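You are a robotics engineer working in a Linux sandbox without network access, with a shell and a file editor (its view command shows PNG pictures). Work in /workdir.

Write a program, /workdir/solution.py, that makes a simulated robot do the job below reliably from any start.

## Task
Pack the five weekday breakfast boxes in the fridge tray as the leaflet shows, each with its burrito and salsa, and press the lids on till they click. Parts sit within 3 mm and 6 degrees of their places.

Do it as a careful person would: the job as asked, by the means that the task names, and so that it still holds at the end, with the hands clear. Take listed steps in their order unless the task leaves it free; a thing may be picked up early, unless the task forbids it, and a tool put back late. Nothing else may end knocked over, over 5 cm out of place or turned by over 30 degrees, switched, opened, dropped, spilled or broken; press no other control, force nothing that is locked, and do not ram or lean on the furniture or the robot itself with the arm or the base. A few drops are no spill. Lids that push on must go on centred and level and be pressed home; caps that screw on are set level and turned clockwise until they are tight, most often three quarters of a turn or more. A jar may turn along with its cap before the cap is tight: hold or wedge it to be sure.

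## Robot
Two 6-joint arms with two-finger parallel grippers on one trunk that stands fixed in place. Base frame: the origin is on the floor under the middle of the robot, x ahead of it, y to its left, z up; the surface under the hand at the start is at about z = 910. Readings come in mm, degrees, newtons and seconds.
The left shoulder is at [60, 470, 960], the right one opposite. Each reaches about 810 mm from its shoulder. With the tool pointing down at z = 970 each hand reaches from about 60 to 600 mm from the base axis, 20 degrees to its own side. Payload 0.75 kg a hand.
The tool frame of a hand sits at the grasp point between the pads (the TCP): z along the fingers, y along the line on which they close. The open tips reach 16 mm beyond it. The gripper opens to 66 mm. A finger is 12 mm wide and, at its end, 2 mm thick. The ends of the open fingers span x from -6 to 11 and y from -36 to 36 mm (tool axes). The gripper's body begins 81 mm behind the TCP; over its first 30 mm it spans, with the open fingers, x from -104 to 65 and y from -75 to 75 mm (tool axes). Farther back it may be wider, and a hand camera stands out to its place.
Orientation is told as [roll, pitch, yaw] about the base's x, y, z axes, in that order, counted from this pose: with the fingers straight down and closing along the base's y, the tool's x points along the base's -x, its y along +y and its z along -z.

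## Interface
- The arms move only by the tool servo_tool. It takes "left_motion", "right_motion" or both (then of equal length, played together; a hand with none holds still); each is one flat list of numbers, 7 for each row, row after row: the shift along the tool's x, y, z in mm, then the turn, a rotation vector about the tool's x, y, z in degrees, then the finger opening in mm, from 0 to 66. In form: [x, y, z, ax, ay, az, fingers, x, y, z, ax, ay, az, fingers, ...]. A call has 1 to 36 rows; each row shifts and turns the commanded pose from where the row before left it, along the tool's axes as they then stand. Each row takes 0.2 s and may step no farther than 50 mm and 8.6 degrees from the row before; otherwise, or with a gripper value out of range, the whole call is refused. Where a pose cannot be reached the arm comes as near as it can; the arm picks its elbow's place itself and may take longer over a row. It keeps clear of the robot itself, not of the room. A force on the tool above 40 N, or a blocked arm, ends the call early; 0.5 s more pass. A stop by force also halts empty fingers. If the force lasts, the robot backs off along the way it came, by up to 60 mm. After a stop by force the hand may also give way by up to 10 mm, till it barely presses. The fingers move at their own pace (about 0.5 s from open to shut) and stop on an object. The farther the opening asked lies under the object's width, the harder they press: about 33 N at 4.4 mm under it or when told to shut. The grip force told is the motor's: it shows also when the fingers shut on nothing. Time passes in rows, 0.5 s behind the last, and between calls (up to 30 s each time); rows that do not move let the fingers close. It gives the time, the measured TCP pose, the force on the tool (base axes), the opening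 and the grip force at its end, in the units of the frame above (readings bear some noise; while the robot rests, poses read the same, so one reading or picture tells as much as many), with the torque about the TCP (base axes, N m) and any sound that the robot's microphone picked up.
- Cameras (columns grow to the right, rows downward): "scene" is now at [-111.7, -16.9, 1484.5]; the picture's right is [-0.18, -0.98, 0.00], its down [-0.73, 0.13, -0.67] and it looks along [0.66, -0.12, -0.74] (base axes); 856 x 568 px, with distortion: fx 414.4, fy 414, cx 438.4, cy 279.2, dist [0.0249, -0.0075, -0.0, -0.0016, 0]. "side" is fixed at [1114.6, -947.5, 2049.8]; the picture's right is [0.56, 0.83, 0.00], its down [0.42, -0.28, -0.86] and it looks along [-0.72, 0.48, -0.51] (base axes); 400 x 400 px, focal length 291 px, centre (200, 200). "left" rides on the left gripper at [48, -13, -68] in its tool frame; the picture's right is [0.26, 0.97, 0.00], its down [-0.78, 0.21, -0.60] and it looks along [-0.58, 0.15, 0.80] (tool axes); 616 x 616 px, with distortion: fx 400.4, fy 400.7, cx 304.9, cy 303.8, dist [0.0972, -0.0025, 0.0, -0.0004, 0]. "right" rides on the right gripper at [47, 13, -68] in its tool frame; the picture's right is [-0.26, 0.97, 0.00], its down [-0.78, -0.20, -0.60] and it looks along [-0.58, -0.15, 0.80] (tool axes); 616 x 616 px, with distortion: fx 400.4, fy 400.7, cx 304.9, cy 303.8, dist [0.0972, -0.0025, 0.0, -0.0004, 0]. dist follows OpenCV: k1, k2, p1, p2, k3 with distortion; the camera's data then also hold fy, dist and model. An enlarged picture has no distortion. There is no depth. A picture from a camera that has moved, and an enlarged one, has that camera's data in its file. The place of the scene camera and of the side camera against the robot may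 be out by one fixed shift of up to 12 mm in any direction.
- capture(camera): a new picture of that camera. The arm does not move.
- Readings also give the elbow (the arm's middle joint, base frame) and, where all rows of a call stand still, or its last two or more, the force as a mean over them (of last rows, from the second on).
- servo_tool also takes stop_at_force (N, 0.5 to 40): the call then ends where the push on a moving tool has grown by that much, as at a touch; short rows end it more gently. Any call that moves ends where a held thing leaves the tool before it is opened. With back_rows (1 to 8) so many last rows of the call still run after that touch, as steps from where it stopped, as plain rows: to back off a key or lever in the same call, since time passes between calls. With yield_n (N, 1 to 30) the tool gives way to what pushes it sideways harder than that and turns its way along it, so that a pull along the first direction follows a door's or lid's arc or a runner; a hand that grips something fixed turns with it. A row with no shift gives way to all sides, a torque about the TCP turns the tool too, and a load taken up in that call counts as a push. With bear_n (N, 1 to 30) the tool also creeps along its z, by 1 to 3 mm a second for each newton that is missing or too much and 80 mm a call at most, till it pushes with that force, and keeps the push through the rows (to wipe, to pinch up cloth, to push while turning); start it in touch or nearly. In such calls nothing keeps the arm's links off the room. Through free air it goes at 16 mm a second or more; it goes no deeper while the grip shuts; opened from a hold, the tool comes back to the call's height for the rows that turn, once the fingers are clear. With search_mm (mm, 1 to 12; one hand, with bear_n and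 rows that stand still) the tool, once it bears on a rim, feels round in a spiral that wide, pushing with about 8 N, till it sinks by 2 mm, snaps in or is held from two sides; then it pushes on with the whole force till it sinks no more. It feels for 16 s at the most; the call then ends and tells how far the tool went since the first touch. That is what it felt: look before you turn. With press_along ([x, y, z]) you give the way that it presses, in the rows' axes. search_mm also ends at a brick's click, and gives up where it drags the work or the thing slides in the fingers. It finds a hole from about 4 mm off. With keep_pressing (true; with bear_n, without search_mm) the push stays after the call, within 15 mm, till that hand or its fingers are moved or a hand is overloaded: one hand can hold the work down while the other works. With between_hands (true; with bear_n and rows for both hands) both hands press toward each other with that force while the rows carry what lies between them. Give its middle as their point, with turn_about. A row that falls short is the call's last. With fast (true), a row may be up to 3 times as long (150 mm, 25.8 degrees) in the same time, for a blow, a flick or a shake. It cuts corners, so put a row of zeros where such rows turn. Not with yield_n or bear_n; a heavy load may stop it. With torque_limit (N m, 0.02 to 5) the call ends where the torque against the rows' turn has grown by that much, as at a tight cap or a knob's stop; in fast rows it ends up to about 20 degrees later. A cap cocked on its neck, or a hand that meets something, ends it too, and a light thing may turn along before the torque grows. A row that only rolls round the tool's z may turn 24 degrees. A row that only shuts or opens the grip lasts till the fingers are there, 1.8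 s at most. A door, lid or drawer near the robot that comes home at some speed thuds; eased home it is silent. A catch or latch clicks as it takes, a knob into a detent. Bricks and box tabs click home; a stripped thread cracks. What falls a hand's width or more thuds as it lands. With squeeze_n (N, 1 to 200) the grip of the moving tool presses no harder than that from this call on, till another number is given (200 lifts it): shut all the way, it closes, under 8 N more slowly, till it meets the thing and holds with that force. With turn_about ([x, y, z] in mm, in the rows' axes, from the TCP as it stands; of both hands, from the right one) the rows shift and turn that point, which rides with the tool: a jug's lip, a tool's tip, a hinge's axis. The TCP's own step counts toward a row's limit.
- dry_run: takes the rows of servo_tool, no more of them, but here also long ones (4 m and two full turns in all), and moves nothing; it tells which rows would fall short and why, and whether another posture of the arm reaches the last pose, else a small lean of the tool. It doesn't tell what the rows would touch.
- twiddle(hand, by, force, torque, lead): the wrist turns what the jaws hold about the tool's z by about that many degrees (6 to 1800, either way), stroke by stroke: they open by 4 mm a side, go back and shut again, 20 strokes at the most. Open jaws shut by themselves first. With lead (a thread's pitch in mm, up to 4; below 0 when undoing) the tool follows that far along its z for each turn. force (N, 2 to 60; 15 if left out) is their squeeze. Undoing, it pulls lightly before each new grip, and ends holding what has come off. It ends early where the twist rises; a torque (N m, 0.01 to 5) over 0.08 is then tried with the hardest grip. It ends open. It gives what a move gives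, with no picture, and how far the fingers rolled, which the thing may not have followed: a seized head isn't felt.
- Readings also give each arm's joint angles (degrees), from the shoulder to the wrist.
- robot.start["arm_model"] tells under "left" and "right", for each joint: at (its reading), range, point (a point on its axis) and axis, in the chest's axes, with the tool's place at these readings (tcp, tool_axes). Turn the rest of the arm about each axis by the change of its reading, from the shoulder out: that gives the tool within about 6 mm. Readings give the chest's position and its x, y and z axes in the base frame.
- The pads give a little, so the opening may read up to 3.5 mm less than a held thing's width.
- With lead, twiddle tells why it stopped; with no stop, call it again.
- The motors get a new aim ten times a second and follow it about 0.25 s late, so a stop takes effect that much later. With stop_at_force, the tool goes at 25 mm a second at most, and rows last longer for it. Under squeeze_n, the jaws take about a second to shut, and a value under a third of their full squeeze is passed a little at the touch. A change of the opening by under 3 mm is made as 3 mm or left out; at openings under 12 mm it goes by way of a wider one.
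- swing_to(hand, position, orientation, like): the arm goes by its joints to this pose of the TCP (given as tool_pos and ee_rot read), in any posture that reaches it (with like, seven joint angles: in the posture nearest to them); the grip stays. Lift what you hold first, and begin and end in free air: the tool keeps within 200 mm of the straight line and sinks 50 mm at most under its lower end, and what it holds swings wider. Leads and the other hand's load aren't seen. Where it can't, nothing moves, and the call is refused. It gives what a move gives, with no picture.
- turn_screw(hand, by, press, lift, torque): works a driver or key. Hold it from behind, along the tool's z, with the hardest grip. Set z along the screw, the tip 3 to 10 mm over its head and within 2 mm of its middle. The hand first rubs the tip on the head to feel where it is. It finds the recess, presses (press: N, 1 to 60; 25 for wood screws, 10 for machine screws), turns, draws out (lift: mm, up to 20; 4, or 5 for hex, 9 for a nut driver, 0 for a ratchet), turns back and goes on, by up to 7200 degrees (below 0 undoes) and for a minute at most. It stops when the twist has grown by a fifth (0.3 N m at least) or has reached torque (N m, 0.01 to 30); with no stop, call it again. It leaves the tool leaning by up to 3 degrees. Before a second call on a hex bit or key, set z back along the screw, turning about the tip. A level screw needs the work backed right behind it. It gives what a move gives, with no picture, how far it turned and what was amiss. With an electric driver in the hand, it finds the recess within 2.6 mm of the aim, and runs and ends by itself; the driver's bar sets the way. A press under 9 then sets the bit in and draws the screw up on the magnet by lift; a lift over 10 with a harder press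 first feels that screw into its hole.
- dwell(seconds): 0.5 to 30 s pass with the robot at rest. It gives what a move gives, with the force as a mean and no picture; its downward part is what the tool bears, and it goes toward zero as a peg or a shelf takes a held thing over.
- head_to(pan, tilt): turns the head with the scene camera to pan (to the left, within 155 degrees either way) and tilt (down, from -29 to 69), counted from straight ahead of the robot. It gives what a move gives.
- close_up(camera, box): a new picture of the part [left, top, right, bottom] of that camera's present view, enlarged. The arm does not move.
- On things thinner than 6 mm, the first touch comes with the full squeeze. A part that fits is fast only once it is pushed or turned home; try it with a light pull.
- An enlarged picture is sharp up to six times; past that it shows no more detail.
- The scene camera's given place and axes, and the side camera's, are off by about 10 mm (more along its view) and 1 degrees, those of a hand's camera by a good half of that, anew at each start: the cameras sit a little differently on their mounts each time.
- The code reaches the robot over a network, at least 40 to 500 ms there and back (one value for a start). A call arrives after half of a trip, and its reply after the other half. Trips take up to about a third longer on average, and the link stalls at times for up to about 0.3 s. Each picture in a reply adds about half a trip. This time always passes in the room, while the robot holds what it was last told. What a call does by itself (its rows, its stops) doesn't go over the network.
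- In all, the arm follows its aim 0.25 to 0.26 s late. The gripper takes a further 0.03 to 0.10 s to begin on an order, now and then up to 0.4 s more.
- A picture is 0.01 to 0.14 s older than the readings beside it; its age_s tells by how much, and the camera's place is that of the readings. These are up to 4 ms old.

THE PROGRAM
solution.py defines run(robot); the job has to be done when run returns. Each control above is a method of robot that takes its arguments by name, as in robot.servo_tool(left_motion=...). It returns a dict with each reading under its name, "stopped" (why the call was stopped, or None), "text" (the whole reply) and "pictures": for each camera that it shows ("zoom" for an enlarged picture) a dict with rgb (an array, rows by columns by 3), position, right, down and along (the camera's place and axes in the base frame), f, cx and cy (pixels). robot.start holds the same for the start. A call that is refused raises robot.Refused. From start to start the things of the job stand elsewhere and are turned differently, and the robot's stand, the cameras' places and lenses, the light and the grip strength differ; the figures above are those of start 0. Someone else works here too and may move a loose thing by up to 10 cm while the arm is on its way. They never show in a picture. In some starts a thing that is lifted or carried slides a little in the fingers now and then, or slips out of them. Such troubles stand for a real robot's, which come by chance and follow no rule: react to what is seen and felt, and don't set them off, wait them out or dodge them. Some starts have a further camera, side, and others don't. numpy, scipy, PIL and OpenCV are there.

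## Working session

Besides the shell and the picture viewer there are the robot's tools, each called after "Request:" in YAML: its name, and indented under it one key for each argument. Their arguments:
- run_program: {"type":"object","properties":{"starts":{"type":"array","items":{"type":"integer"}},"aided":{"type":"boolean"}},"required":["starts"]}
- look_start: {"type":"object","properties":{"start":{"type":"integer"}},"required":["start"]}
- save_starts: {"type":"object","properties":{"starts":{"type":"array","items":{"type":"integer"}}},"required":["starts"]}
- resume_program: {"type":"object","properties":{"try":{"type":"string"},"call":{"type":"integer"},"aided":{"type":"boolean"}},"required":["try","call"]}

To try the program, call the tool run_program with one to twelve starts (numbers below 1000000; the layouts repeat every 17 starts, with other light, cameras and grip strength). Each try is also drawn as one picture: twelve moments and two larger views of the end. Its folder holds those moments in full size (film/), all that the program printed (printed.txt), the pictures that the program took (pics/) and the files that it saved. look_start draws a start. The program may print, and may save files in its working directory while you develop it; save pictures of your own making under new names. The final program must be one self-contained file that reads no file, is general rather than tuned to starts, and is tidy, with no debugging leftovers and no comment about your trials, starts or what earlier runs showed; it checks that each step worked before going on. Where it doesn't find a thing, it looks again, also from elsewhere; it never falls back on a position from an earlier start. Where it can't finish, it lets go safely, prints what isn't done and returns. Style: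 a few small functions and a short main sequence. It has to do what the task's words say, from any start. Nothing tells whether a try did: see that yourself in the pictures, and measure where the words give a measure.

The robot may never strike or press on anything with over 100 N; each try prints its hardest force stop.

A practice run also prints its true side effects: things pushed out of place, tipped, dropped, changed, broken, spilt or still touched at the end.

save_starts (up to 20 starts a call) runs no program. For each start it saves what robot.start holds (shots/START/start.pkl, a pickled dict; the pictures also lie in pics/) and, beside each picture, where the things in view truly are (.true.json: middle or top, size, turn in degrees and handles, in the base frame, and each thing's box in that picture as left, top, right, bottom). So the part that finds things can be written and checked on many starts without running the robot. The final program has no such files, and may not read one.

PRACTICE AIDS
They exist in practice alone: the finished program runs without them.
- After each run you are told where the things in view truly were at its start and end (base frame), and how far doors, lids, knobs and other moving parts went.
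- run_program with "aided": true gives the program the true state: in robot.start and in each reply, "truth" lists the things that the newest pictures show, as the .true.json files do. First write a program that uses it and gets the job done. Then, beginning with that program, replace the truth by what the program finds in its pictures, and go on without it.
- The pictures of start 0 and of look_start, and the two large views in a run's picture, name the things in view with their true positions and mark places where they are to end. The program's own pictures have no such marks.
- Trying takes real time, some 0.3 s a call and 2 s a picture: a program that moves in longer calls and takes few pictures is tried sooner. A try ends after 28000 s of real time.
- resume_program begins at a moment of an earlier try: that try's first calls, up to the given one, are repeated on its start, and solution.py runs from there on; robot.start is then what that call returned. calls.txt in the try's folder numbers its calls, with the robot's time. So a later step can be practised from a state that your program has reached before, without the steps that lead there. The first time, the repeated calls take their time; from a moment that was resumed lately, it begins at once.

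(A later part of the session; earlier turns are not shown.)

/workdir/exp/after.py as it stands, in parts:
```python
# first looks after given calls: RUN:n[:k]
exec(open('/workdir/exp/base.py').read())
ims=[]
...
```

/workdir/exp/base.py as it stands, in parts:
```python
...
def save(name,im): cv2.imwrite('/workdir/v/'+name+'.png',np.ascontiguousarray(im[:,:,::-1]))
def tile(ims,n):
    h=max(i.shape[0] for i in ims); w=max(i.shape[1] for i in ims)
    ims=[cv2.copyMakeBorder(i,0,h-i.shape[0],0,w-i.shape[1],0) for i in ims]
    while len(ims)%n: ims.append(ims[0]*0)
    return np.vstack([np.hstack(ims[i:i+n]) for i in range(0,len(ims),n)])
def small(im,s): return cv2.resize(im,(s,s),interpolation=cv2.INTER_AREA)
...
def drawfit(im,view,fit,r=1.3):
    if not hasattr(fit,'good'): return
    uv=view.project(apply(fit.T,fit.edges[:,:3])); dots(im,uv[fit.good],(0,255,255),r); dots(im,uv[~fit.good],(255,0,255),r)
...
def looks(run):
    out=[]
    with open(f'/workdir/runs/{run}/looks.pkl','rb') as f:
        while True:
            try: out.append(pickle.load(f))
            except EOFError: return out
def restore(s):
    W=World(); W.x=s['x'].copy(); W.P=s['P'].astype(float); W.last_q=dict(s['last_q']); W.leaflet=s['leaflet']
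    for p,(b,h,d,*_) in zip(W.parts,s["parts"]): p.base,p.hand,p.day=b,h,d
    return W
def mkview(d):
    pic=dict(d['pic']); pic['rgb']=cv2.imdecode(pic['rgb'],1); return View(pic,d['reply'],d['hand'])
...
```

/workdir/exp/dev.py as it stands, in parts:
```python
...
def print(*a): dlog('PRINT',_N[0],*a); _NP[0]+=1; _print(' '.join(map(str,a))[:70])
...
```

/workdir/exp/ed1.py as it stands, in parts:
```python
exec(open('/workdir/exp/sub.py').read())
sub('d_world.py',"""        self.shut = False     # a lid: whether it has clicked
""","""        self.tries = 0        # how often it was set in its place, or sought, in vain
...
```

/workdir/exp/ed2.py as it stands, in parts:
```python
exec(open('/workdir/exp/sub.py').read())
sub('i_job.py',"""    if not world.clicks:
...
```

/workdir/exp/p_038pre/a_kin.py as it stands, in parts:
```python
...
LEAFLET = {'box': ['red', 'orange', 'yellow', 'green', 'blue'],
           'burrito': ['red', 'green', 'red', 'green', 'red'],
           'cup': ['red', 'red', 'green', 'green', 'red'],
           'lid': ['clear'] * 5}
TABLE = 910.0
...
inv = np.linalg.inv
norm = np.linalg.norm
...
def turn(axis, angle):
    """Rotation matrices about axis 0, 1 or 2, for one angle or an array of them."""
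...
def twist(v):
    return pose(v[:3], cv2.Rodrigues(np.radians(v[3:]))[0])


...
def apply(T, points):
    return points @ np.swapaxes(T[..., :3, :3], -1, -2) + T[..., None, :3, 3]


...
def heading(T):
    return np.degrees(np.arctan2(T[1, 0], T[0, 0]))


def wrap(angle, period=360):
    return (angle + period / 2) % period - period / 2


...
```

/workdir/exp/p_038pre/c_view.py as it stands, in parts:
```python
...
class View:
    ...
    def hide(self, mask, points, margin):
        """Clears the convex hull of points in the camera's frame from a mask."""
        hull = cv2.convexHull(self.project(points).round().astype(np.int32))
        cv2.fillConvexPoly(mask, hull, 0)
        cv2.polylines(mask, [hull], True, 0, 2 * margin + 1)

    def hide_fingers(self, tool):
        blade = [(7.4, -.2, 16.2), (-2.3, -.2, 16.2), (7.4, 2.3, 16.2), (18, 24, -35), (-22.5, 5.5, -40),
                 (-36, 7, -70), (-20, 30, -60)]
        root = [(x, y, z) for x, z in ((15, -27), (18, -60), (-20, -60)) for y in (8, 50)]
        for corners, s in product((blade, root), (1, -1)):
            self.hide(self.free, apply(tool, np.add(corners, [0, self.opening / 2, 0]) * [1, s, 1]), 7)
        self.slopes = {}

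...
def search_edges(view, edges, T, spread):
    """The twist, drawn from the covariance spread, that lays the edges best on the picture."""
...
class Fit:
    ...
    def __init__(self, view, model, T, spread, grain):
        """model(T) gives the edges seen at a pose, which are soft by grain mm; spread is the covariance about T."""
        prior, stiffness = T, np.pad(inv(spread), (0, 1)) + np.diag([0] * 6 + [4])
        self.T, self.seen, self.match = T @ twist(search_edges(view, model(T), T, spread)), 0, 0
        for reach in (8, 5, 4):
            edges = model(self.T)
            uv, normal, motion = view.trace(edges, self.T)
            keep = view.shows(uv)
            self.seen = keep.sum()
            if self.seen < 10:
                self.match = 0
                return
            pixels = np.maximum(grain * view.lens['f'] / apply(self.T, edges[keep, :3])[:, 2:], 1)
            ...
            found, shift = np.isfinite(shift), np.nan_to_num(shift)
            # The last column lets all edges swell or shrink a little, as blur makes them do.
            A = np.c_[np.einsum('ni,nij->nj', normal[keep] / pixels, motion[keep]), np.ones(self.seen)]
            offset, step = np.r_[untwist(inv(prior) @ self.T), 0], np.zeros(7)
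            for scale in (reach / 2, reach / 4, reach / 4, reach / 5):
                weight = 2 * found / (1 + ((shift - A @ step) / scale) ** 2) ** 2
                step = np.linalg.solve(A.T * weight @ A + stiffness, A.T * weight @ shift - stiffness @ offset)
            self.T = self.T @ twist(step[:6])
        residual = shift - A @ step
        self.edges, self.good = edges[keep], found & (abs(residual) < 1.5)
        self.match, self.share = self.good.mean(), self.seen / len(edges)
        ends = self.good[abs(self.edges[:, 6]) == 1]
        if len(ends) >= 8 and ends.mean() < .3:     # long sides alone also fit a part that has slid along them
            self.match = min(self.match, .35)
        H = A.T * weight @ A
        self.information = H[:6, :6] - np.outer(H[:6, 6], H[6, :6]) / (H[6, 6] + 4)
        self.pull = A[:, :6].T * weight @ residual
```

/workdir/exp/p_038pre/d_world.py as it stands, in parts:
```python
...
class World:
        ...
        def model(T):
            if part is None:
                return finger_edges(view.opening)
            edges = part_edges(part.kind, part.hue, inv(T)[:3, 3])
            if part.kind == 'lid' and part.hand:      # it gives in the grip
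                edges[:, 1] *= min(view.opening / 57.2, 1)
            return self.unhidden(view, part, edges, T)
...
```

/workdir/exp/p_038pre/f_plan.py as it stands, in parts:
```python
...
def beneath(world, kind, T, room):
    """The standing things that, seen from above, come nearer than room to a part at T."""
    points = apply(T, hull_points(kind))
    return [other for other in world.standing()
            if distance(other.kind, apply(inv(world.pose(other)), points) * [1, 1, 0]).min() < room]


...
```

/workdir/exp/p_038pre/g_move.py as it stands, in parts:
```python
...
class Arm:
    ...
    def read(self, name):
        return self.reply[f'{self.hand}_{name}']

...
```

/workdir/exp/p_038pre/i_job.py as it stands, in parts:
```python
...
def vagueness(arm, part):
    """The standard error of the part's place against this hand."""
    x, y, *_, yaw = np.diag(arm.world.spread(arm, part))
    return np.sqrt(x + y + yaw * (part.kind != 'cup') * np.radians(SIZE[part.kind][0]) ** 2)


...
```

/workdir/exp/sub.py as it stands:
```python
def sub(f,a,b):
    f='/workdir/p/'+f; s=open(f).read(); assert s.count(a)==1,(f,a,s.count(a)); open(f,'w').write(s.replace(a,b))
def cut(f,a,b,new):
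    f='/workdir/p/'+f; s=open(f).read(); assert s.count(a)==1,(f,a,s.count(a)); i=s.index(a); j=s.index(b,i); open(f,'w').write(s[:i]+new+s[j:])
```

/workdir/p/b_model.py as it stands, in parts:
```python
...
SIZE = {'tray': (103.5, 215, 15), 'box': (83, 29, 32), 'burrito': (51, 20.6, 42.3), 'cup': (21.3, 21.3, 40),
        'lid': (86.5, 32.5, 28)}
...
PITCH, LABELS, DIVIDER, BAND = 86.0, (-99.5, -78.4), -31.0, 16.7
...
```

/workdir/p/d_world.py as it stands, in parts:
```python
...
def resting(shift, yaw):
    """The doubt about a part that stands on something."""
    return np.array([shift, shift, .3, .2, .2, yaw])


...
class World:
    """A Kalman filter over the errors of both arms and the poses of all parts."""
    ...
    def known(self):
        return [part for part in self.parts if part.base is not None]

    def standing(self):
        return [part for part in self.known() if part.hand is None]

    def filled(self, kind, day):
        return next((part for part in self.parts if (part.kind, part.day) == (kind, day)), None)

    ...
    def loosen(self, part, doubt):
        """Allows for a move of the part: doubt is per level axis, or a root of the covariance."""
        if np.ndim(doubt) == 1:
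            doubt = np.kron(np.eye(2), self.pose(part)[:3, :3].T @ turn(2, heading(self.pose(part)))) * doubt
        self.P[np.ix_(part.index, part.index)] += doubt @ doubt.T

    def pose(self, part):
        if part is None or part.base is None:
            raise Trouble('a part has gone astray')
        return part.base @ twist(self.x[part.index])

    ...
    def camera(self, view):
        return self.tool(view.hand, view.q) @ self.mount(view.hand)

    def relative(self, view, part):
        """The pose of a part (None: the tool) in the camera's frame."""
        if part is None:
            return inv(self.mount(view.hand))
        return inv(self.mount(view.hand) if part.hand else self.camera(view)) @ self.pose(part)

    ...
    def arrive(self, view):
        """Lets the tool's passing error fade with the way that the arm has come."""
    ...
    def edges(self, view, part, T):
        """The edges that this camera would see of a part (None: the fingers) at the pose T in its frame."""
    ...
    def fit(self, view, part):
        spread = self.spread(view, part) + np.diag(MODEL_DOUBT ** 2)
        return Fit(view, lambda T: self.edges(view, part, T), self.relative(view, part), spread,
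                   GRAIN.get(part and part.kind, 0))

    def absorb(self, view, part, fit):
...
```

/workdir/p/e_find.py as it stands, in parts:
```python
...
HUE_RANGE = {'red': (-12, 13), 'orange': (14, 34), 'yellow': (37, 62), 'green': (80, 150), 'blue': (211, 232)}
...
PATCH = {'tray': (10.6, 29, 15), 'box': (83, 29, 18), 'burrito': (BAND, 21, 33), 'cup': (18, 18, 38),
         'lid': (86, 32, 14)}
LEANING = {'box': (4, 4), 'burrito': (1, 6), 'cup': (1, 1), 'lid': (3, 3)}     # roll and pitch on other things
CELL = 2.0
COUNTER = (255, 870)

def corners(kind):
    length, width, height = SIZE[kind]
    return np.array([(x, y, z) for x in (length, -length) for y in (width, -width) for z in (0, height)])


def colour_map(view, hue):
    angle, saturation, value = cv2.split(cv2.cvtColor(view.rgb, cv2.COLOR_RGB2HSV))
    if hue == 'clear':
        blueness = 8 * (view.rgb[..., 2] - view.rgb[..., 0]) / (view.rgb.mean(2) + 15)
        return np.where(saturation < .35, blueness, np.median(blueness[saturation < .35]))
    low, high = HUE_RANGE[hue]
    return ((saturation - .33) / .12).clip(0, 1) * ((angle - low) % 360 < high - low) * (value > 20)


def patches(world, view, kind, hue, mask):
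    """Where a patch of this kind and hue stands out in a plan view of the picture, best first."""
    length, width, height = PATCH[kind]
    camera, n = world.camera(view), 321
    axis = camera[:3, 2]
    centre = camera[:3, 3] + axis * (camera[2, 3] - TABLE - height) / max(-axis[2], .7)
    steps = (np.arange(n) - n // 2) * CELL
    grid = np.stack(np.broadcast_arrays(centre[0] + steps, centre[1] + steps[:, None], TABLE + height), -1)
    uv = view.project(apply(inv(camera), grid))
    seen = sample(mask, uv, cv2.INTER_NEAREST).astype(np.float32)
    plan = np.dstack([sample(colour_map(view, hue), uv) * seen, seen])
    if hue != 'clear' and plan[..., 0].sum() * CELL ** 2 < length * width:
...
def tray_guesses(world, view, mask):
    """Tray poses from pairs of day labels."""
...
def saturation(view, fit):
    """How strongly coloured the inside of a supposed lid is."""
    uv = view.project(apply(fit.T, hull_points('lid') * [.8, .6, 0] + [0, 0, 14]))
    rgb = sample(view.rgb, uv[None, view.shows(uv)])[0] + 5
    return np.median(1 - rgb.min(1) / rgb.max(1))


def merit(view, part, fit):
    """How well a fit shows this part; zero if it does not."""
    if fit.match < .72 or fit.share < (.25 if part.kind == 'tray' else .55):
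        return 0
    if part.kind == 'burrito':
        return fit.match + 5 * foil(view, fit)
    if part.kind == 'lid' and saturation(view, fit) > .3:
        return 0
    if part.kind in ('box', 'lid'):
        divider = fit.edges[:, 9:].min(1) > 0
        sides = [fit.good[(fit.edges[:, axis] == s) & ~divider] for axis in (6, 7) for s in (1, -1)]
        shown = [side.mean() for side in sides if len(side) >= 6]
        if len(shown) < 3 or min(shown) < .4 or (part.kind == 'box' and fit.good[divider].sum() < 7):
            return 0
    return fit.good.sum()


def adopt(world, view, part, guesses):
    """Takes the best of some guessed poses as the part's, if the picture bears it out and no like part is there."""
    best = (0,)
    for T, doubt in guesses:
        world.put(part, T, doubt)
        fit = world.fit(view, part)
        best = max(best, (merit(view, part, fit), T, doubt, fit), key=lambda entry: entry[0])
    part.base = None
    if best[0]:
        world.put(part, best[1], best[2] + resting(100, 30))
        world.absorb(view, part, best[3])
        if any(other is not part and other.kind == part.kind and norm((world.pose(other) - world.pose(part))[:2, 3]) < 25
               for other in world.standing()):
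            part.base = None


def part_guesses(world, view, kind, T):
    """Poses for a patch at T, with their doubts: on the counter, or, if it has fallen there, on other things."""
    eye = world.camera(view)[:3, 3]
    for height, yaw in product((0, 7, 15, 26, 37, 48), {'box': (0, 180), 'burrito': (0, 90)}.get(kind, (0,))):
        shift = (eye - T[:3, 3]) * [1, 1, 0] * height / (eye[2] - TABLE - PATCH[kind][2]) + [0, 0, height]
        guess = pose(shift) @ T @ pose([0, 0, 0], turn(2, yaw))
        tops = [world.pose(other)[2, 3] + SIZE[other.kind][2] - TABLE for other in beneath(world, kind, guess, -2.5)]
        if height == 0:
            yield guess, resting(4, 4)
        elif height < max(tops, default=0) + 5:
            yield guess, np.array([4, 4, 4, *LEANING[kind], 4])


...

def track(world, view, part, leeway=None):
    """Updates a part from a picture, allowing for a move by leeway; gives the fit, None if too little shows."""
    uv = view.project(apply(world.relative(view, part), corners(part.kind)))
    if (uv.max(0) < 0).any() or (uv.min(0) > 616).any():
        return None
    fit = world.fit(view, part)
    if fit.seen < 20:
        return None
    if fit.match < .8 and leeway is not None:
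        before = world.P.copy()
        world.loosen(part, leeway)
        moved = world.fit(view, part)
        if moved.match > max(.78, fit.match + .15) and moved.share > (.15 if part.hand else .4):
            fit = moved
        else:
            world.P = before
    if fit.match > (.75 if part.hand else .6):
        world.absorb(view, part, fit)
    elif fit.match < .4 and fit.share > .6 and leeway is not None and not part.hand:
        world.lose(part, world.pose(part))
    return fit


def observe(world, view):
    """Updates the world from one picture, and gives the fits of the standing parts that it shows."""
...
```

```bash
cd /workdir; cat > /tmp/e.py <<'E'
exec(open('exp/sub.py').read())
sub('e_find.py',"CELL = 2.0\n","""# How a fallen part comes to lie in or on a box: x, z and pitch in the box's frame.
LODGED = {'burrito': [(25.5, 2.5, 0), (-7, 16, 18), (-22, 17, 18)], 'cup': [(-56.5, 2.5, 0)], 'lid': [(0, 30, 0)]}
TIPPED = [(19.5, 83, range(0, 360, 30)), (51, 44, (90, -90))]     # a cup on its side, or between two boxes
CELL = 2.0
""")
sub('e_find.py',"""    low, high = HUE_RANGE[hue]
""","""    if hue == 'milky':
        dimmest = np.log(view.rgb.min(2) + 15)
        return np.minimum(dimmest, np.percentile(dimmest, 70) - .3)
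    low, high = HUE_RANGE[hue]
""")
sub('e_find.py',"""    length, width, height = PATCH[kind]
    camera, n""","""    length, width, height = np.add(PATCH[kind], [0, 0, 45 * (hue == 'milky')])
    camera, n""")
sub('e_find.py','''    """How strongly coloured the inside of a supposed lid is."""''','''    """How strongly coloured the inside of a supposed lid is: in the main, and in its most coloured parts."""''')
sub('e_find.py',"return np.median(1 - rgb.min(1) / rgb.max(1))","return np.percentile(1 - rgb.min(1) / rgb.max(1), (50, 85))")
sub('e_find.py',"saturation(view, fit) > .3:","(saturation(view, fit) > (.3, .55)).any():")
cut('e_find.py',"def part_guesses(","def track(",'''def slid(world, view, kind, T, height):
    """The pose T of a patch, moved along the line of sight up by this height."""
    eye = world.camera(view)[:3, 3]
    return pose((eye - T[:3, 3]) * [1, 1, 0] * height / (eye[2] - TABLE - PATCH[kind][2]) + [0, 0, height]) @ T


def part_guesses(world, view, part, T):
    """Poses for a patch at T, with their doubts: on the counter, or, if it has fallen there, on other things."""
    kind = part.kind
    for height, yaw in product((0, 7, 15, 26, 37, 48), {'box': (0, 180), 'burrito': (0, 90)}.get(kind, (0,))):
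        guess = slid(world, view, kind, T, height) @ pose([0, 0, 0], turn(2, yaw))
        tops = [world.pose(other)[2, 3] + SIZE[other.kind][2] - TABLE for other in beneath(world, kind, guess, -2.5)]
        if height == 0:
            yield guess, resting(4, 4)
        elif height < max(tops, default=0) + 5:
            yield guess, np.array([4, 4, 4, *LEANING[kind], 4])
    for height, tilt, yaws in TIPPED if kind == 'cup' and part.last is not None else ():
        middle = slid(world, view, kind, T, height - 38)[:3, 3] + [0, 0, 38]
        if bool(beneath(world, kind, pose(middle), 0)) == (height > 30):
            for yaw in yaws:
                yield pose(middle, turn(2, yaw) @ turn(1, tilt)) @ pose([0, 0, -20]), np.array([6, 6, 1.5, 1, 2, 12])


def lodged_guesses(world, view, part):
    """For each place on the tray near where a part fell, the poses that it may have come to rest in."""
    for box in world.standing():
        if box.kind == 'box' and norm((world.pose(box) - part.last)[:2, 3]) < 150:
            yield [(world.pose(box) @ pose([x, 0, z], turn(1, pitch)), np.array([6, 4, 1 + z / 8, 1 + z / 15, 1 + z / 5, 4]))
                   for x, z, pitch in LODGED.get(part.kind, [])]
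    if part.kind == 'lid':
        for T in patches(world, view, 'lid', 'milky', unexplained(world, view, 'lid', 'milky')):
            if beneath(world, 'lid', T, -10):
                yield [(slid(world, view, 'lid', slid(world, view, 'lid', T, 0), height), np.array([8, 8, 5, 5, 6, 5]))
                       for height in (22, 35, 48)]


def unexplained(world, view, kind, hue):
    """A mask of the picture without the known things that look like this part."""
    mask = view.free.copy()
    for other in world.known():
        if other.hand not in (None, view.hand):
            continue
        T = world.relative(view, other)
        if other.hue == hue or other.hand or kind == 'tray' or hue == 'clear' or other.kind == kind == 'lid':
            view.hide(mask, apply(T, corners(other.kind)), 0)
        elif other is world.tray and hue in HUE_RANGE:
            y = (2 - LEAFLET['box'].index(hue)) * PITCH
            view.hide(mask, apply(T, np.array(list(product(LABELS, (y - 29, y + 29), [15])))), 2)
    return mask


def discover(world, view):
    """Looks in a picture for the parts whose place is unknown."""
    if world.tray.base is None:
        adopt(world, view, world.tray, tray_guesses(world, view, unexplained(world, view, 'tray', None)))
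    for part in world.parts[1:]:
        if part.base is None and part.last is not None:
            for guesses in lodged_guesses(world, view, part):
                if part.base is None:
                    adopt(world, view, part, guesses)
    for kind, hue in dict.fromkeys((part.kind, part.hue) for part in world.parts[1:] if part.base is None):
        if kind == 'lid' and world.tray.base is None:         # its empty pockets look like lids
            continue
        for T in patches(world, view, kind, hue, unexplained(world, view, kind, hue)):
            missing = [p for p in world.parts if (p.kind, p.hue) == (kind, hue) and p.base is None]
            if missing:
                adopt(world, view, missing[0], list(part_guesses(world, view, missing[0], T)))


''')
E
python3 /tmp/e.py
cat > exp/refind.py <<'E'
# replays the looks after a drop with the present finder: START:PICK[:count]
exec(open('/workdir/exp/base.py').read())
import os,re
RUN=os.environ.get('RUN','037'); V=int(os.environ.get('V',0)); ims=[]
_merit=merit; MER=[]
def merit(view,part,fit):
    m=_merit(view,part,fit); MER.append((m,fit,part)); return m
for a in sys.argv[1:]:
    r,n,k=(a.split(':')+['3'])[:3]; L=looks(f'{RUN}_start'+r); log=open(f'/workdir/runs/{RUN}_start{r}/log.txt').read().split('\n')
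    i=next(i for i,l in enumerate(log) if l.startswith('PICK '+n+' ')); name=' '.join(log[i].split()[2:4]); i=next(j for j in range(i,len(log)) if log[j].startswith('RECOVER'))
    ns=[int(l.split()[1]) for l in log[i:] if l.startswith('  look')][:int(k)]; W=None
    for n_ in ns:
        d=next(d for d in L if d['n']==n_); v=mkview(d); im=cv2.imdecode(d['pic']['rgb'],1)
        if W is None:
            W=restore(d['world']); m=re.search(r'INSPECT \d+ \[\s*([-\d.]+)\s+([-\d.]+)',' '.join(log[i:i+12]))
            lost=[p for p in W.parts if p.base is None and str(p)==name][:1]
            for p in lost: p.last=pose([float(m.group(1)),float(m.group(2)),910])
        MER.clear(); t=time.time(); fits=observe(W,v); out=[]
        for p in lost:
            if p.base is not None:
                T=W.pose(p); f=W.fit(v,p); drawfit(im,v,f,2); c=apply(T,np.array([[0,0,SIZE[p.kind][2]/2]]))[0]
                out.append(f'{p} c={c.round().astype(int).tolist()} yaw {heading(T):.0f} tilt {np.degrees(np.arccos(T[2,2].clip(-1,1))):.0f} m {f.match:.2f}/{f.seen}')
                tt=[t_ for t_ in d['truth'] if p.kind in t_['name'] and norm(np.subtract(t_['centre'],c))<40]; out+=[str((t_['centre'],t_['yaw'],t_['tilt'])) for t_ in tt[:1]]
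            else:
                c=[e for e in MER if e[2] is p and e[1].seen>20]
                if c: f=max(c,key=lambda e:e[1].match)[1]; drawfit(im,v,f,2); out.append(f'not found; {len(c)} guesses, best {f.match:.2f}/{f.seen} share {f.share:.2f}')
        print(r,n_,*out,'%.1fs'%(time.time()-t)); cv2.putText(im,f"{r}:{n_}",(5,25),0,.8,(255,255,0),2); ims.append(small(im,400))
save('a',tile(ims,int(os.environ.get('N',4))))
E
python3 exp/refind.py 117:609:2 103:293:2 106:489:4 106:953:4 111:343:4
```

```text
117 625 red burrito c=[586, 100, 946] yaw -0 tilt 5 m 1.00/60 ([593.0, 95.0, 941.0], -90.0, 90) 0.8s
117 628 red burrito c=[587, 100, 943] yaw -0 tilt 4 m 1.00/49 ([593.0, 95.0, 941.0], -90.0, 90) 0.3s
103 311 red burrito c=[576, 196, 948] yaw 0 tilt 8 m 1.00/59 ([584.0, 194.0, 941.0], -90.0, 90) 1.0s
103 314 red burrito c=[577, 195, 946] yaw 1 tilt 6 m 1.00/42 ([584.0, 194.0, 941.0], -90.0, 90) 0.4s
106 508 red burrito c=[563, 87, 953] yaw 7 tilt 21 m 0.92/59 ([563.0, 94.0, 953.0], -83.0, 72) 0.7s
106 511 red burrito c=[563, 87, 953] yaw 7 tilt 21 m 0.92/59 ([563.0, 94.0, 953.0], -83.0, 72) 0.4s
106 514 red burrito c=[563, 87, 953] yaw 7 tilt 20 m 1.00/51 ([563.0, 94.0, 953.0], -83.0, 72) 0.4s
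106 517 red burrito c=[563, 87, 953] yaw 7 tilt 20 m 0.97/32 ([563.0, 94.0, 953.0], -83.0, 72) 0.6s
106 971 red burrito c=[543, 7, 953] yaw 5 tilt 10 m 0.76/45 2.0s
106 974 red burrito c=[543, 8, 951] yaw 5 tilt 9 m 0.78/41 ([581.0, 12.0, 941.0], -90.0, 90) 0.7s
106 977 red burrito c=[544, 12, 944] yaw 4 tilt 8 m 0.76/33 ([581.0, 12.0, 941.0], -90.0, 90) 0.7s
106 980 red burrito c=[544, 13, 944] yaw 4 tilt 8 m 0.00/0 ([581.0, 12.0, 941.0], -90.0, 90) 0.5s
111 362 red burrito c=[580, -178, 951] yaw 8 tilt 20 m 1.00/48 ([576.0, -177.0, 953.0], -82.0, 72) 0.7s
111 366 red burrito c=[580, -178, 951] yaw 8 tilt 20 m 0.00/0 ([576.0, -177.0, 953.0], -82.0, 72) 0.3s
111 372 red burrito c=[580, -178, 951] yaw 8 tilt 20 m 0.00/0 ([576.0, -177.0, 953.0], -82.0, 72) 0.7s
111 374 red burrito c=[580, -178, 951] yaw 8 tilt 20 m 0.00/0 ([576.0, -177.0, 953.0], -82.0, 72) 0.5s
```

```bash
cd /workdir; cat > /tmp/e.py <<'E'
exec(open('exp/sub.py').read())
sub('c_view.py',"        residual = shift - A @ step\n","        residual, self.strain = shift - A @ step, offset @ stiffness @ offset\n")
sub('c_view.py',"""        self.T, self.seen, self.match = T @ twist(search_edges(view, model(T), T, spread)), 0, 0
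""","""        self.T, self.seen, self.match, self.strain = T @ twist(search_edges(view, model(T), T, spread)), 0, 0, 0
""")
sub('e_find.py',"best = max(best, (merit(view, part, fit), T, doubt, fit), key=lambda entry: entry[0])","best = max(best, (merit(view, part, fit) / (1 + fit.strain / 100), T, doubt, fit), key=lambda entry: entry[0])")
cut('e_find.py',"def lodged_guesses(","def unexplained(",'''def lodged_guesses(world, view, part):
    """Poses in which a part may have come to rest on the tray, near where it fell."""
    for box, (x, z, pitch) in product(world.standing(), LODGED.get(part.kind, [])):
        T = world.pose(box) @ pose([x, 0, z], turn(1, pitch))
        if box.kind == 'box' and norm((T - part.last)[:2, 3]) < 150 and not taken(world, part, T, 60):
            yield T, np.array([6, 4, 1 + z / 8, 1 + z / 15, 1 + z / 5, 4])
    for T in patches(world, view, 'lid', 'milky', unexplained(world, view, 'lid', 'milky')) if part.kind == 'lid' else ():
        for height in (22, 35, 48) if beneath(world, 'lid', T, -10) else ():
            yield slid(world, view, T, 59, height + 14) @ pose([0, 0, height]), np.array([8, 8, 5, 5, 6, 5])


''')
cut('e_find.py',"def slid(","def part_guesses(",'''def slid(world, view, T, start, end):
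    """The place T of a patch that was sought at one height, if it truly lies at another."""
    eye = world.camera(view)[:3, 3]
    return pose((eye - T[:3, 3]) * [1, 1, 0] * (end - start) / (eye[2] - TABLE - start)) @ T


''')
sub('e_find.py',"    kind = part.kind\n    for height, yaw","    kind, level = part.kind, PATCH[part.kind][2]\n    for height, yaw")
sub('e_find.py',"guess = slid(world, view, kind, T, height) @ pose([0, 0, 0], turn(2, yaw))","guess = slid(world, view, T, level, level + height) @ pose([0, 0, height], turn(2, yaw))")
sub('e_find.py',"middle = slid(world, view, kind, T, height - 38)[:3, 3] + [0, 0, 38]","middle = slid(world, view, T, level, height)[:3, 3] + [0, 0, height]")
sub('e_find.py','''        if part.base is None and part.last is not None:
            for guesses in lodged_guesses(world, view, part):
                if part.base is None:
                    adopt(world, view, part, guesses)
''','''        if part.base is None and part.last is not None:
            adopt(world, view, part, list(lodged_guesses(world, view, part)))
''')
sub('e_find.py','''        if any(other is not part and other.kind == part.kind and norm((world.pose(other) - world.pose(part))[:2, 3]) < 25
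               for other in world.standing()):
            part.base = None
''','''        if taken(world, part, world.pose(part), 25):
            part.base = None
''')
sub('e_find.py',"def adopt(",'''def taken(world, part, T, within):
    """Whether another part of this kind stands so near to T."""
    return any(other is not part and other.kind == part.kind and norm((world.pose(other) - T)[:2, 3]) < within
               for other in world.standing())


def adopt(''')
E
python3 /tmp/e.py; python3 exp/refind.py 117:609:2 103:293:2 106:489:2 106:953:2 111:343:1 111:758:3 107:837:3 114:1746:1
```

```text
117 625 red burrito c=[589, 98, 938] yaw -1 tilt 1 m 0.97/32 ([593.0, 95.0, 941.0], -90.0, 90) 0.5s
117 628 red burrito c=[589, 98, 938] yaw -0 tilt 1 m 0.97/32 ([593.0, 95.0, 941.0], -90.0, 90) 0.2s
103 311 red burrito c=[578, 195, 940] yaw 0 tilt 1 m 1.00/32 ([584.0, 194.0, 941.0], -90.0, 90) 0.5s
103 314 red burrito c=[578, 195, 940] yaw 0 tilt 1 m 1.00/32 ([584.0, 194.0, 941.0], -90.0, 90) 0.3s
106 508 red burrito c=[563, 87, 953] yaw 7 tilt 20 m 0.91/57 ([563.0, 94.0, 953.0], -83.0, 72) 0.6s
106 511 red burrito c=[563, 87, 953] yaw 7 tilt 21 m 0.92/59 ([563.0, 94.0, 953.0], -83.0, 72) 0.2s
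106 971 red burrito c=[563, -84, 949] yaw 1 tilt 19 m 0.96/48 ([564.0, -78.0, 953.0], -88.0, 71) 0.9s
106 974 red burrito c=[563, -84, 948] yaw 1 tilt 18 m 0.96/51 ([564.0, -78.0, 953.0], -88.0, 71) 0.6s
111 362 red burrito c=[580, -178, 951] yaw 8 tilt 20 m 1.00/48 ([576.0, -177.0, 953.0], -82.0, 72) 0.7s
111 778 clear lid c=[538, -242, 970] yaw 82 tilt 2 m 0.98/62 1.6s
111 781 clear lid c=[538, -242, 970] yaw 82 tilt 1 m 0.93/59 0.3s
111 784 clear lid c=[538, -242, 971] yaw 82 tilt 2 m 0.74/23 0.4s
107 854 clear lid c=[568, -167, 947] yaw 167 tilt 13 m 0.86/92 1.5s
107 857 clear lid c=[568, -167, 946] yaw 167 tilt 16 m 0.93/85 0.3s
107 860 clear lid c=[568, -167, 945] yaw 167 tilt 16 m 0.88/32 0.3s
114 1768 clear lid c=[562, -66, 960] yaw 5 tilt 20 m 0.94/85 3.1s
```

View /workdir/v/a.png

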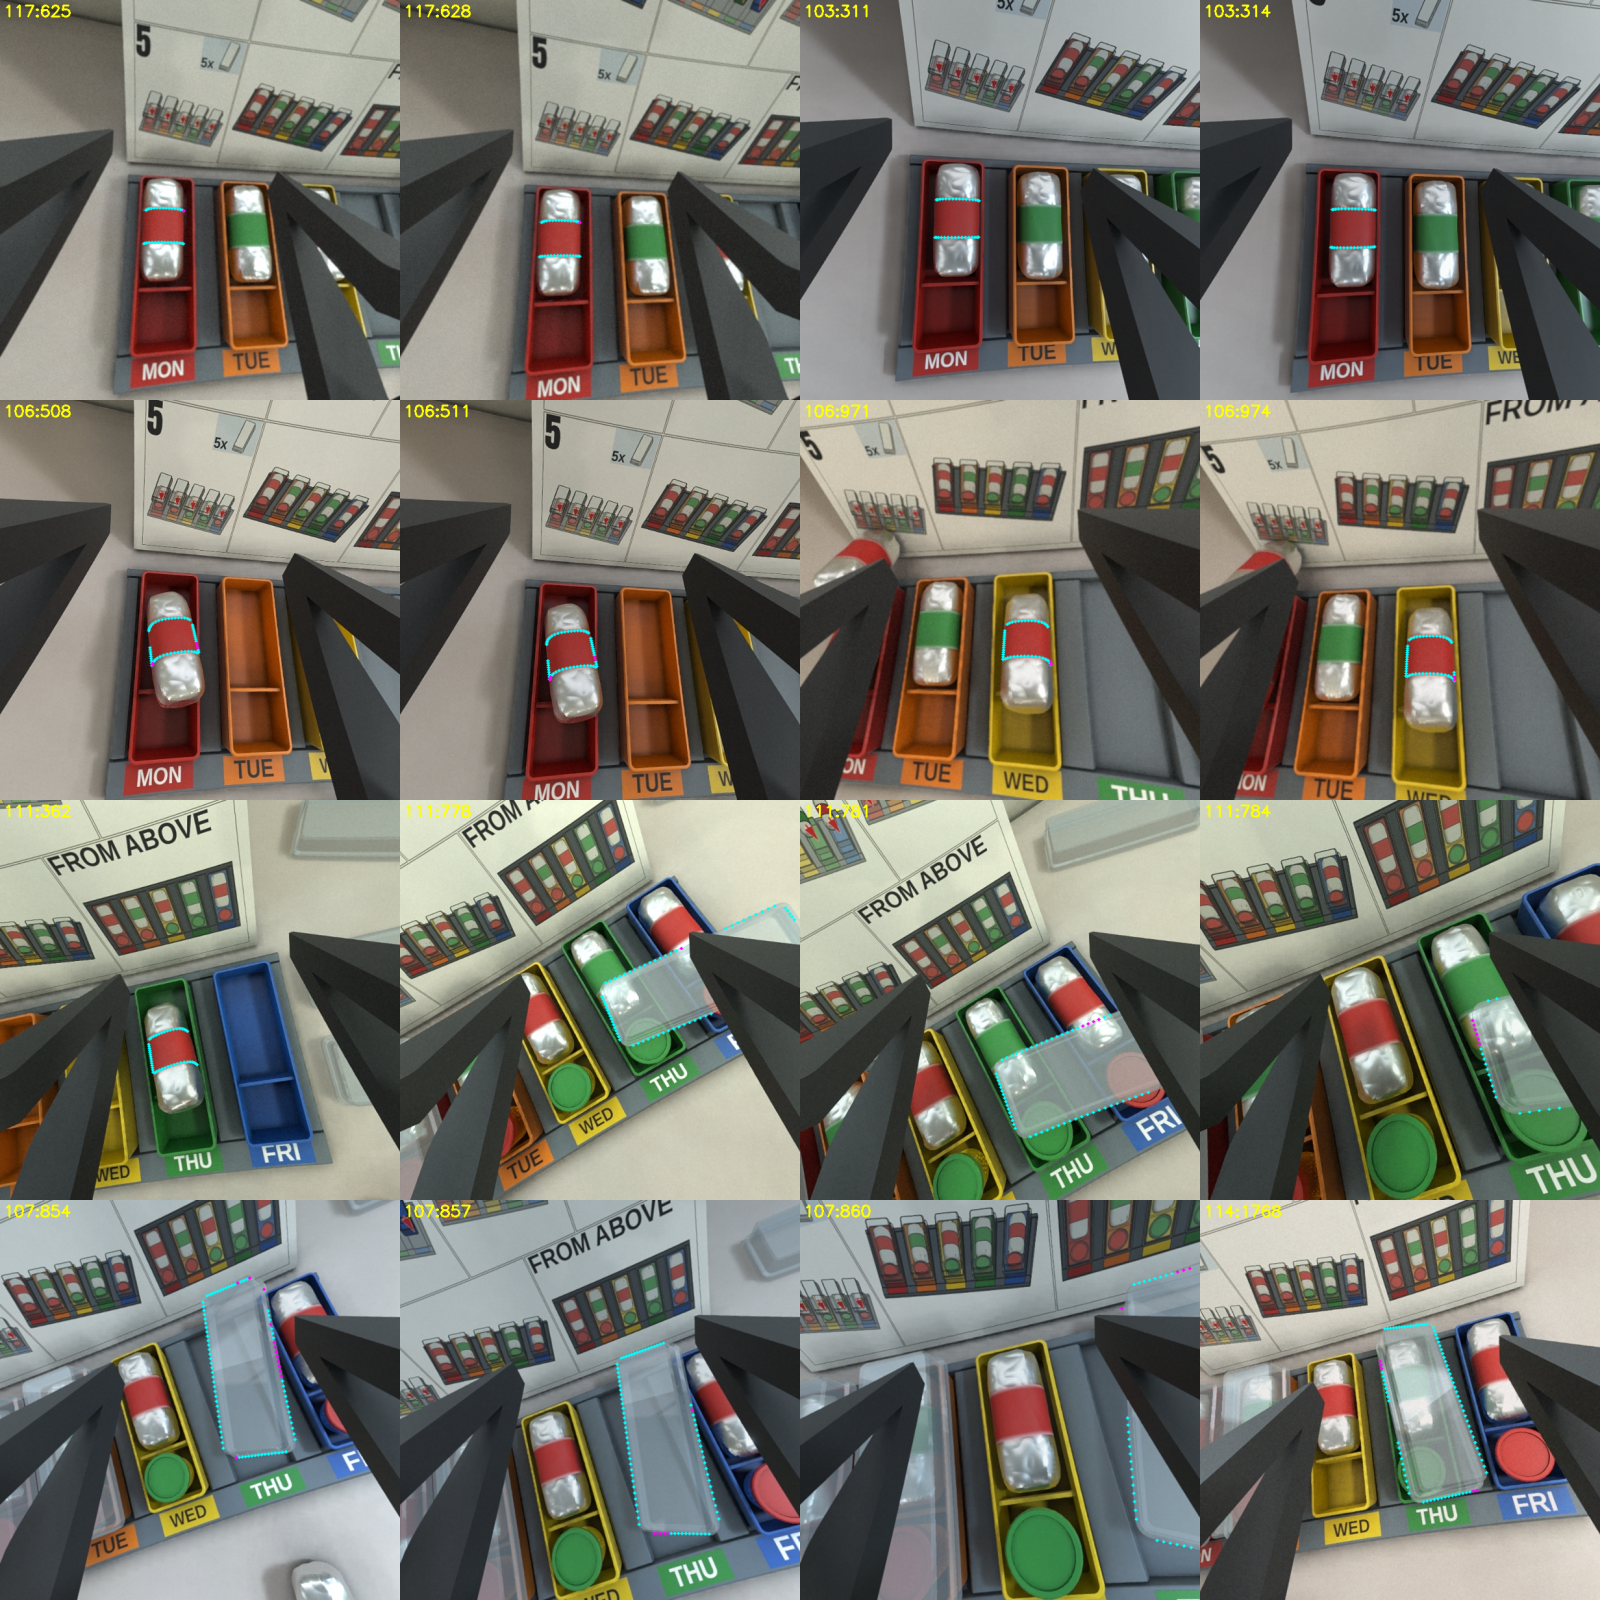

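```bash
cd /workdir; cat > exp/hollow.py <<'E'
exec(open('/workdir/exp/base.py').read())
import re
def unh(self, view, part, edges, T):
    points, keep = apply(T, edges[:, :3]), np.ones(len(edges), bool)
    if part.kind == 'box' and part.hand is None and self.pose(part)[2, 3] > TABLE + 3:
        keep = edges[:, 2] > 0
    for other in self.known():
        if other in (part, self.tray) or other.hand not in (None, view.hand):
            continue
        back = inv(self.relative(view, other))
        eye, ends = back[:3, 3], apply(back, points)
        high = np.add(SIZE[other.kind], [1, 1, 0])
        bounds = (np.array([high * [-1, -1, 0], high])[:, None] - eye) / (ends - eye + 1e-9)
        enter, leave = bounds.min(0).max(1), bounds.max(0).min(1)
        inside = (other.kind == 'box') & (leave > 1) & (abs(eye + enter[:, None] * (ends - eye))[:, :2] < high[:2] - 3).all(1)
        keep &= (enter > leave) | (enter > 1) | (leave < 0) | inside
    return edges[keep]
old=World.unhidden; R={'burrito':[], 'cup':[]}
for r in sys.argv[1:]:
    L={d['n']:d for d in looks('034_start'+r)}; log=open(f'/workdir/runs/034_start{r}/log.txt').read().split('\n')
    for i,l in enumerate(log):
        m=re.match(r'   ACCEPT (\w+) (burrito) (\d)',l)
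        if not m or not log[i-1].startswith('   result'): continue
        n=next(int(x.split()[1]) for x in log[i::-1] if x.startswith('  look')); d=L[n]; row=[]
        for f in (old,unh):
            World.unhidden=f; W=restore(d['world']); v=mkview(d); box=W.filled('box',int(m.group(3))); W.arrive(v); v.hide_fingers(W.relative(v,None))
            p=min([q for q in W.standing() if q.kind==m.group(2)],key=lambda q:norm((W.pose(q)-W.pose(box))[:2,3])); track(W,v,box); W.loosen(p,resting(6,4)); fit=W.fit(v,p)
            if fit.seen<10: row+=[np.nan]*5; continue
            W.absorb(v,p,fit); D=inv(W.pose(box))@W.pose(p)
            tb=min([t for t in d['truth'] if 'box' in t['name']],key=lambda t:norm(np.subtract(t['centre'][:2],W.pose(box)[:2,3]))); tp=min([t for t in d['truth'] if p.kind in t['name']],key=lambda t:norm(np.subtract(t['centre'][:2],W.pose(p)[:2,3])))
            e=np.subtract(tp['centre'],tb['centre'])[:2]; e=turn(2,-wrap(tb['yaw']+90,180))[:2,:2]@e
            row+=[D[0,3]-e[0],D[1,3]-e[1],fit.match,fit.seen,vagueness(type('A',(),dict(world=W,hand=v.hand,q=v.q)),p)]
        R[m.group(2)].append([int(m.group(3))]+row)
A=np.array(R['burrito'])
for day in range(5): B=A[A[:,0]==day]; print(day,len(B),'mean',np.nanmean(B[:,1:],0),'sd',np.nanstd(B[:,1:],0)[[0,1,5,6]],'minmatch',np.nanmin(B[:,[3,8]],0))
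E
python3 exp/hollow.py 83 70 72 76 82 77 69 79
```

```text
0 8 mean [ 0.24 -0.68  1.   44.    0.85  0.1  -0.28  0.99 61.75  0.78] sd [0.42 0.57 0.44 0.6 ] minmatch [1.   0.98]
1 8 mean [-0.06  0.21  1.   44.    0.94  0.04  0.05  0.99 61.75  0.84] sd [0.41 0.61 0.5  0.43] minmatch [1.   0.97]
2 8 mean [-0.01  0.33  1.   42.5   0.89 -0.12  0.34  0.99 61.75  0.79] sd [0.4  0.72 0.44 0.53] minmatch [1.   0.97]
3 8 mean [ 0.    0.12  1.   43.5   0.87 -0.01 -0.05  0.99 61.75  0.78] sd [0.37 0.46 0.38 0.45] minmatch [1.   0.97]
4 8 mean [-0.21 -0.16  1.   44.    0.85 -0.18 -0.02  0.99 61.5   0.77] sd [0.38 0.5  0.36 0.49] minmatch [1.   0.97]
```

```bash
cd /workdir; cat > /tmp/e.py <<'E'
exec(open('exp/sub.py').read())
sub('d_world.py',"""            keep &= (enter > leave) | (enter > 1) | (leave < 0)
""","""            through_top = (abs(eye + enter[:, None] * (ends - eye))[:, :2] < high[:2] - 3).all(1)
            keep &= (enter > leave) | (enter > 1) | (leave < 0) | (other.kind == 'box') & through_top & (leave > 1)
""")
E
python3 /tmp/e.py; python3 exp/refind.py 103:510:4 105:567:4 110:509:4 114:437:2 115:1644:2
```

```text
103 529 green cup c=[491, -15, 960] yaw 91 tilt 43 m 1.00/47 ([495.0, -15.0, 961.0], -47.0, 44) 1.8s
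103 533 green cup c=[491, -15, 961] yaw 91 tilt 43 m 1.00/48 ([495.0, -15.0, 961.0], -47.0, 44) 2.0s
103 536 green cup c=[491, -15, 961] yaw 91 tilt 43 m 1.00/11 ([495.0, -15.0, 961.0], -47.0, 44) 0.5s
103 539 green cup c=[491, -15, 961] yaw 91 tilt 43 m 0.89/47 ([495.0, -15.0, 961.0], -47.0, 44) 0.7s
105 584 green cup c=[353, -198, 927] yaw 58 tilt 85 m 0.96/48 ([355.0, -196.0, 930.0], 151.0, 83) 1.9s
105 587 green cup c=[352, -198, 926] yaw 57 tilt 85 m 0.96/48 ([355.0, -196.0, 930.0], 151.0, 83) 0.9s
105 590 green cup c=[352, -198, 926] yaw 57 tilt 85 m 0.94/16 ([355.0, -196.0, 930.0], 151.0, 83) 0.7s
105 593 green cup c=[352, -198, 926] yaw 57 tilt 85 m 0.00/0 ([355.0, -196.0, 930.0], 151.0, 83) 0.8s
110 528 red cup c=[495, 76, 960] yaw -90 tilt 43 m 0.85/47 ([488.0, 79.0, 961.0], -80.0, 44) 1.5s
110 531 red cup c=[495, 76, 960] yaw -90 tilt 43 m 0.83/47 ([488.0, 79.0, 961.0], -80.0, 44) 0.8s
110 534 red cup c=[495, 77, 961] yaw -90 tilt 43 m 0.73/37 ([488.0, 79.0, 961.0], -80.0, 44) 0.7s
110 537 red cup c=[495, 77, 961] yaw -89 tilt 43 m 0.90/48 ([488.0, 79.0, 961.0], -80.0, 44) 0.7s
114 457 0.7s
114 460 0.7s
115 1665 red cup c=[488, 189, 960] yaw -91 tilt 44 m 1.00/47 ([487.0, 186.0, 960.0], 41.0, 47) 1.3s
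115 1668 red cup c=[488, 189, 959] yaw -90 tilt 44 m 1.00/46 ([487.0, 186.0, 960.0], 41.0, 47) 0.5s
```

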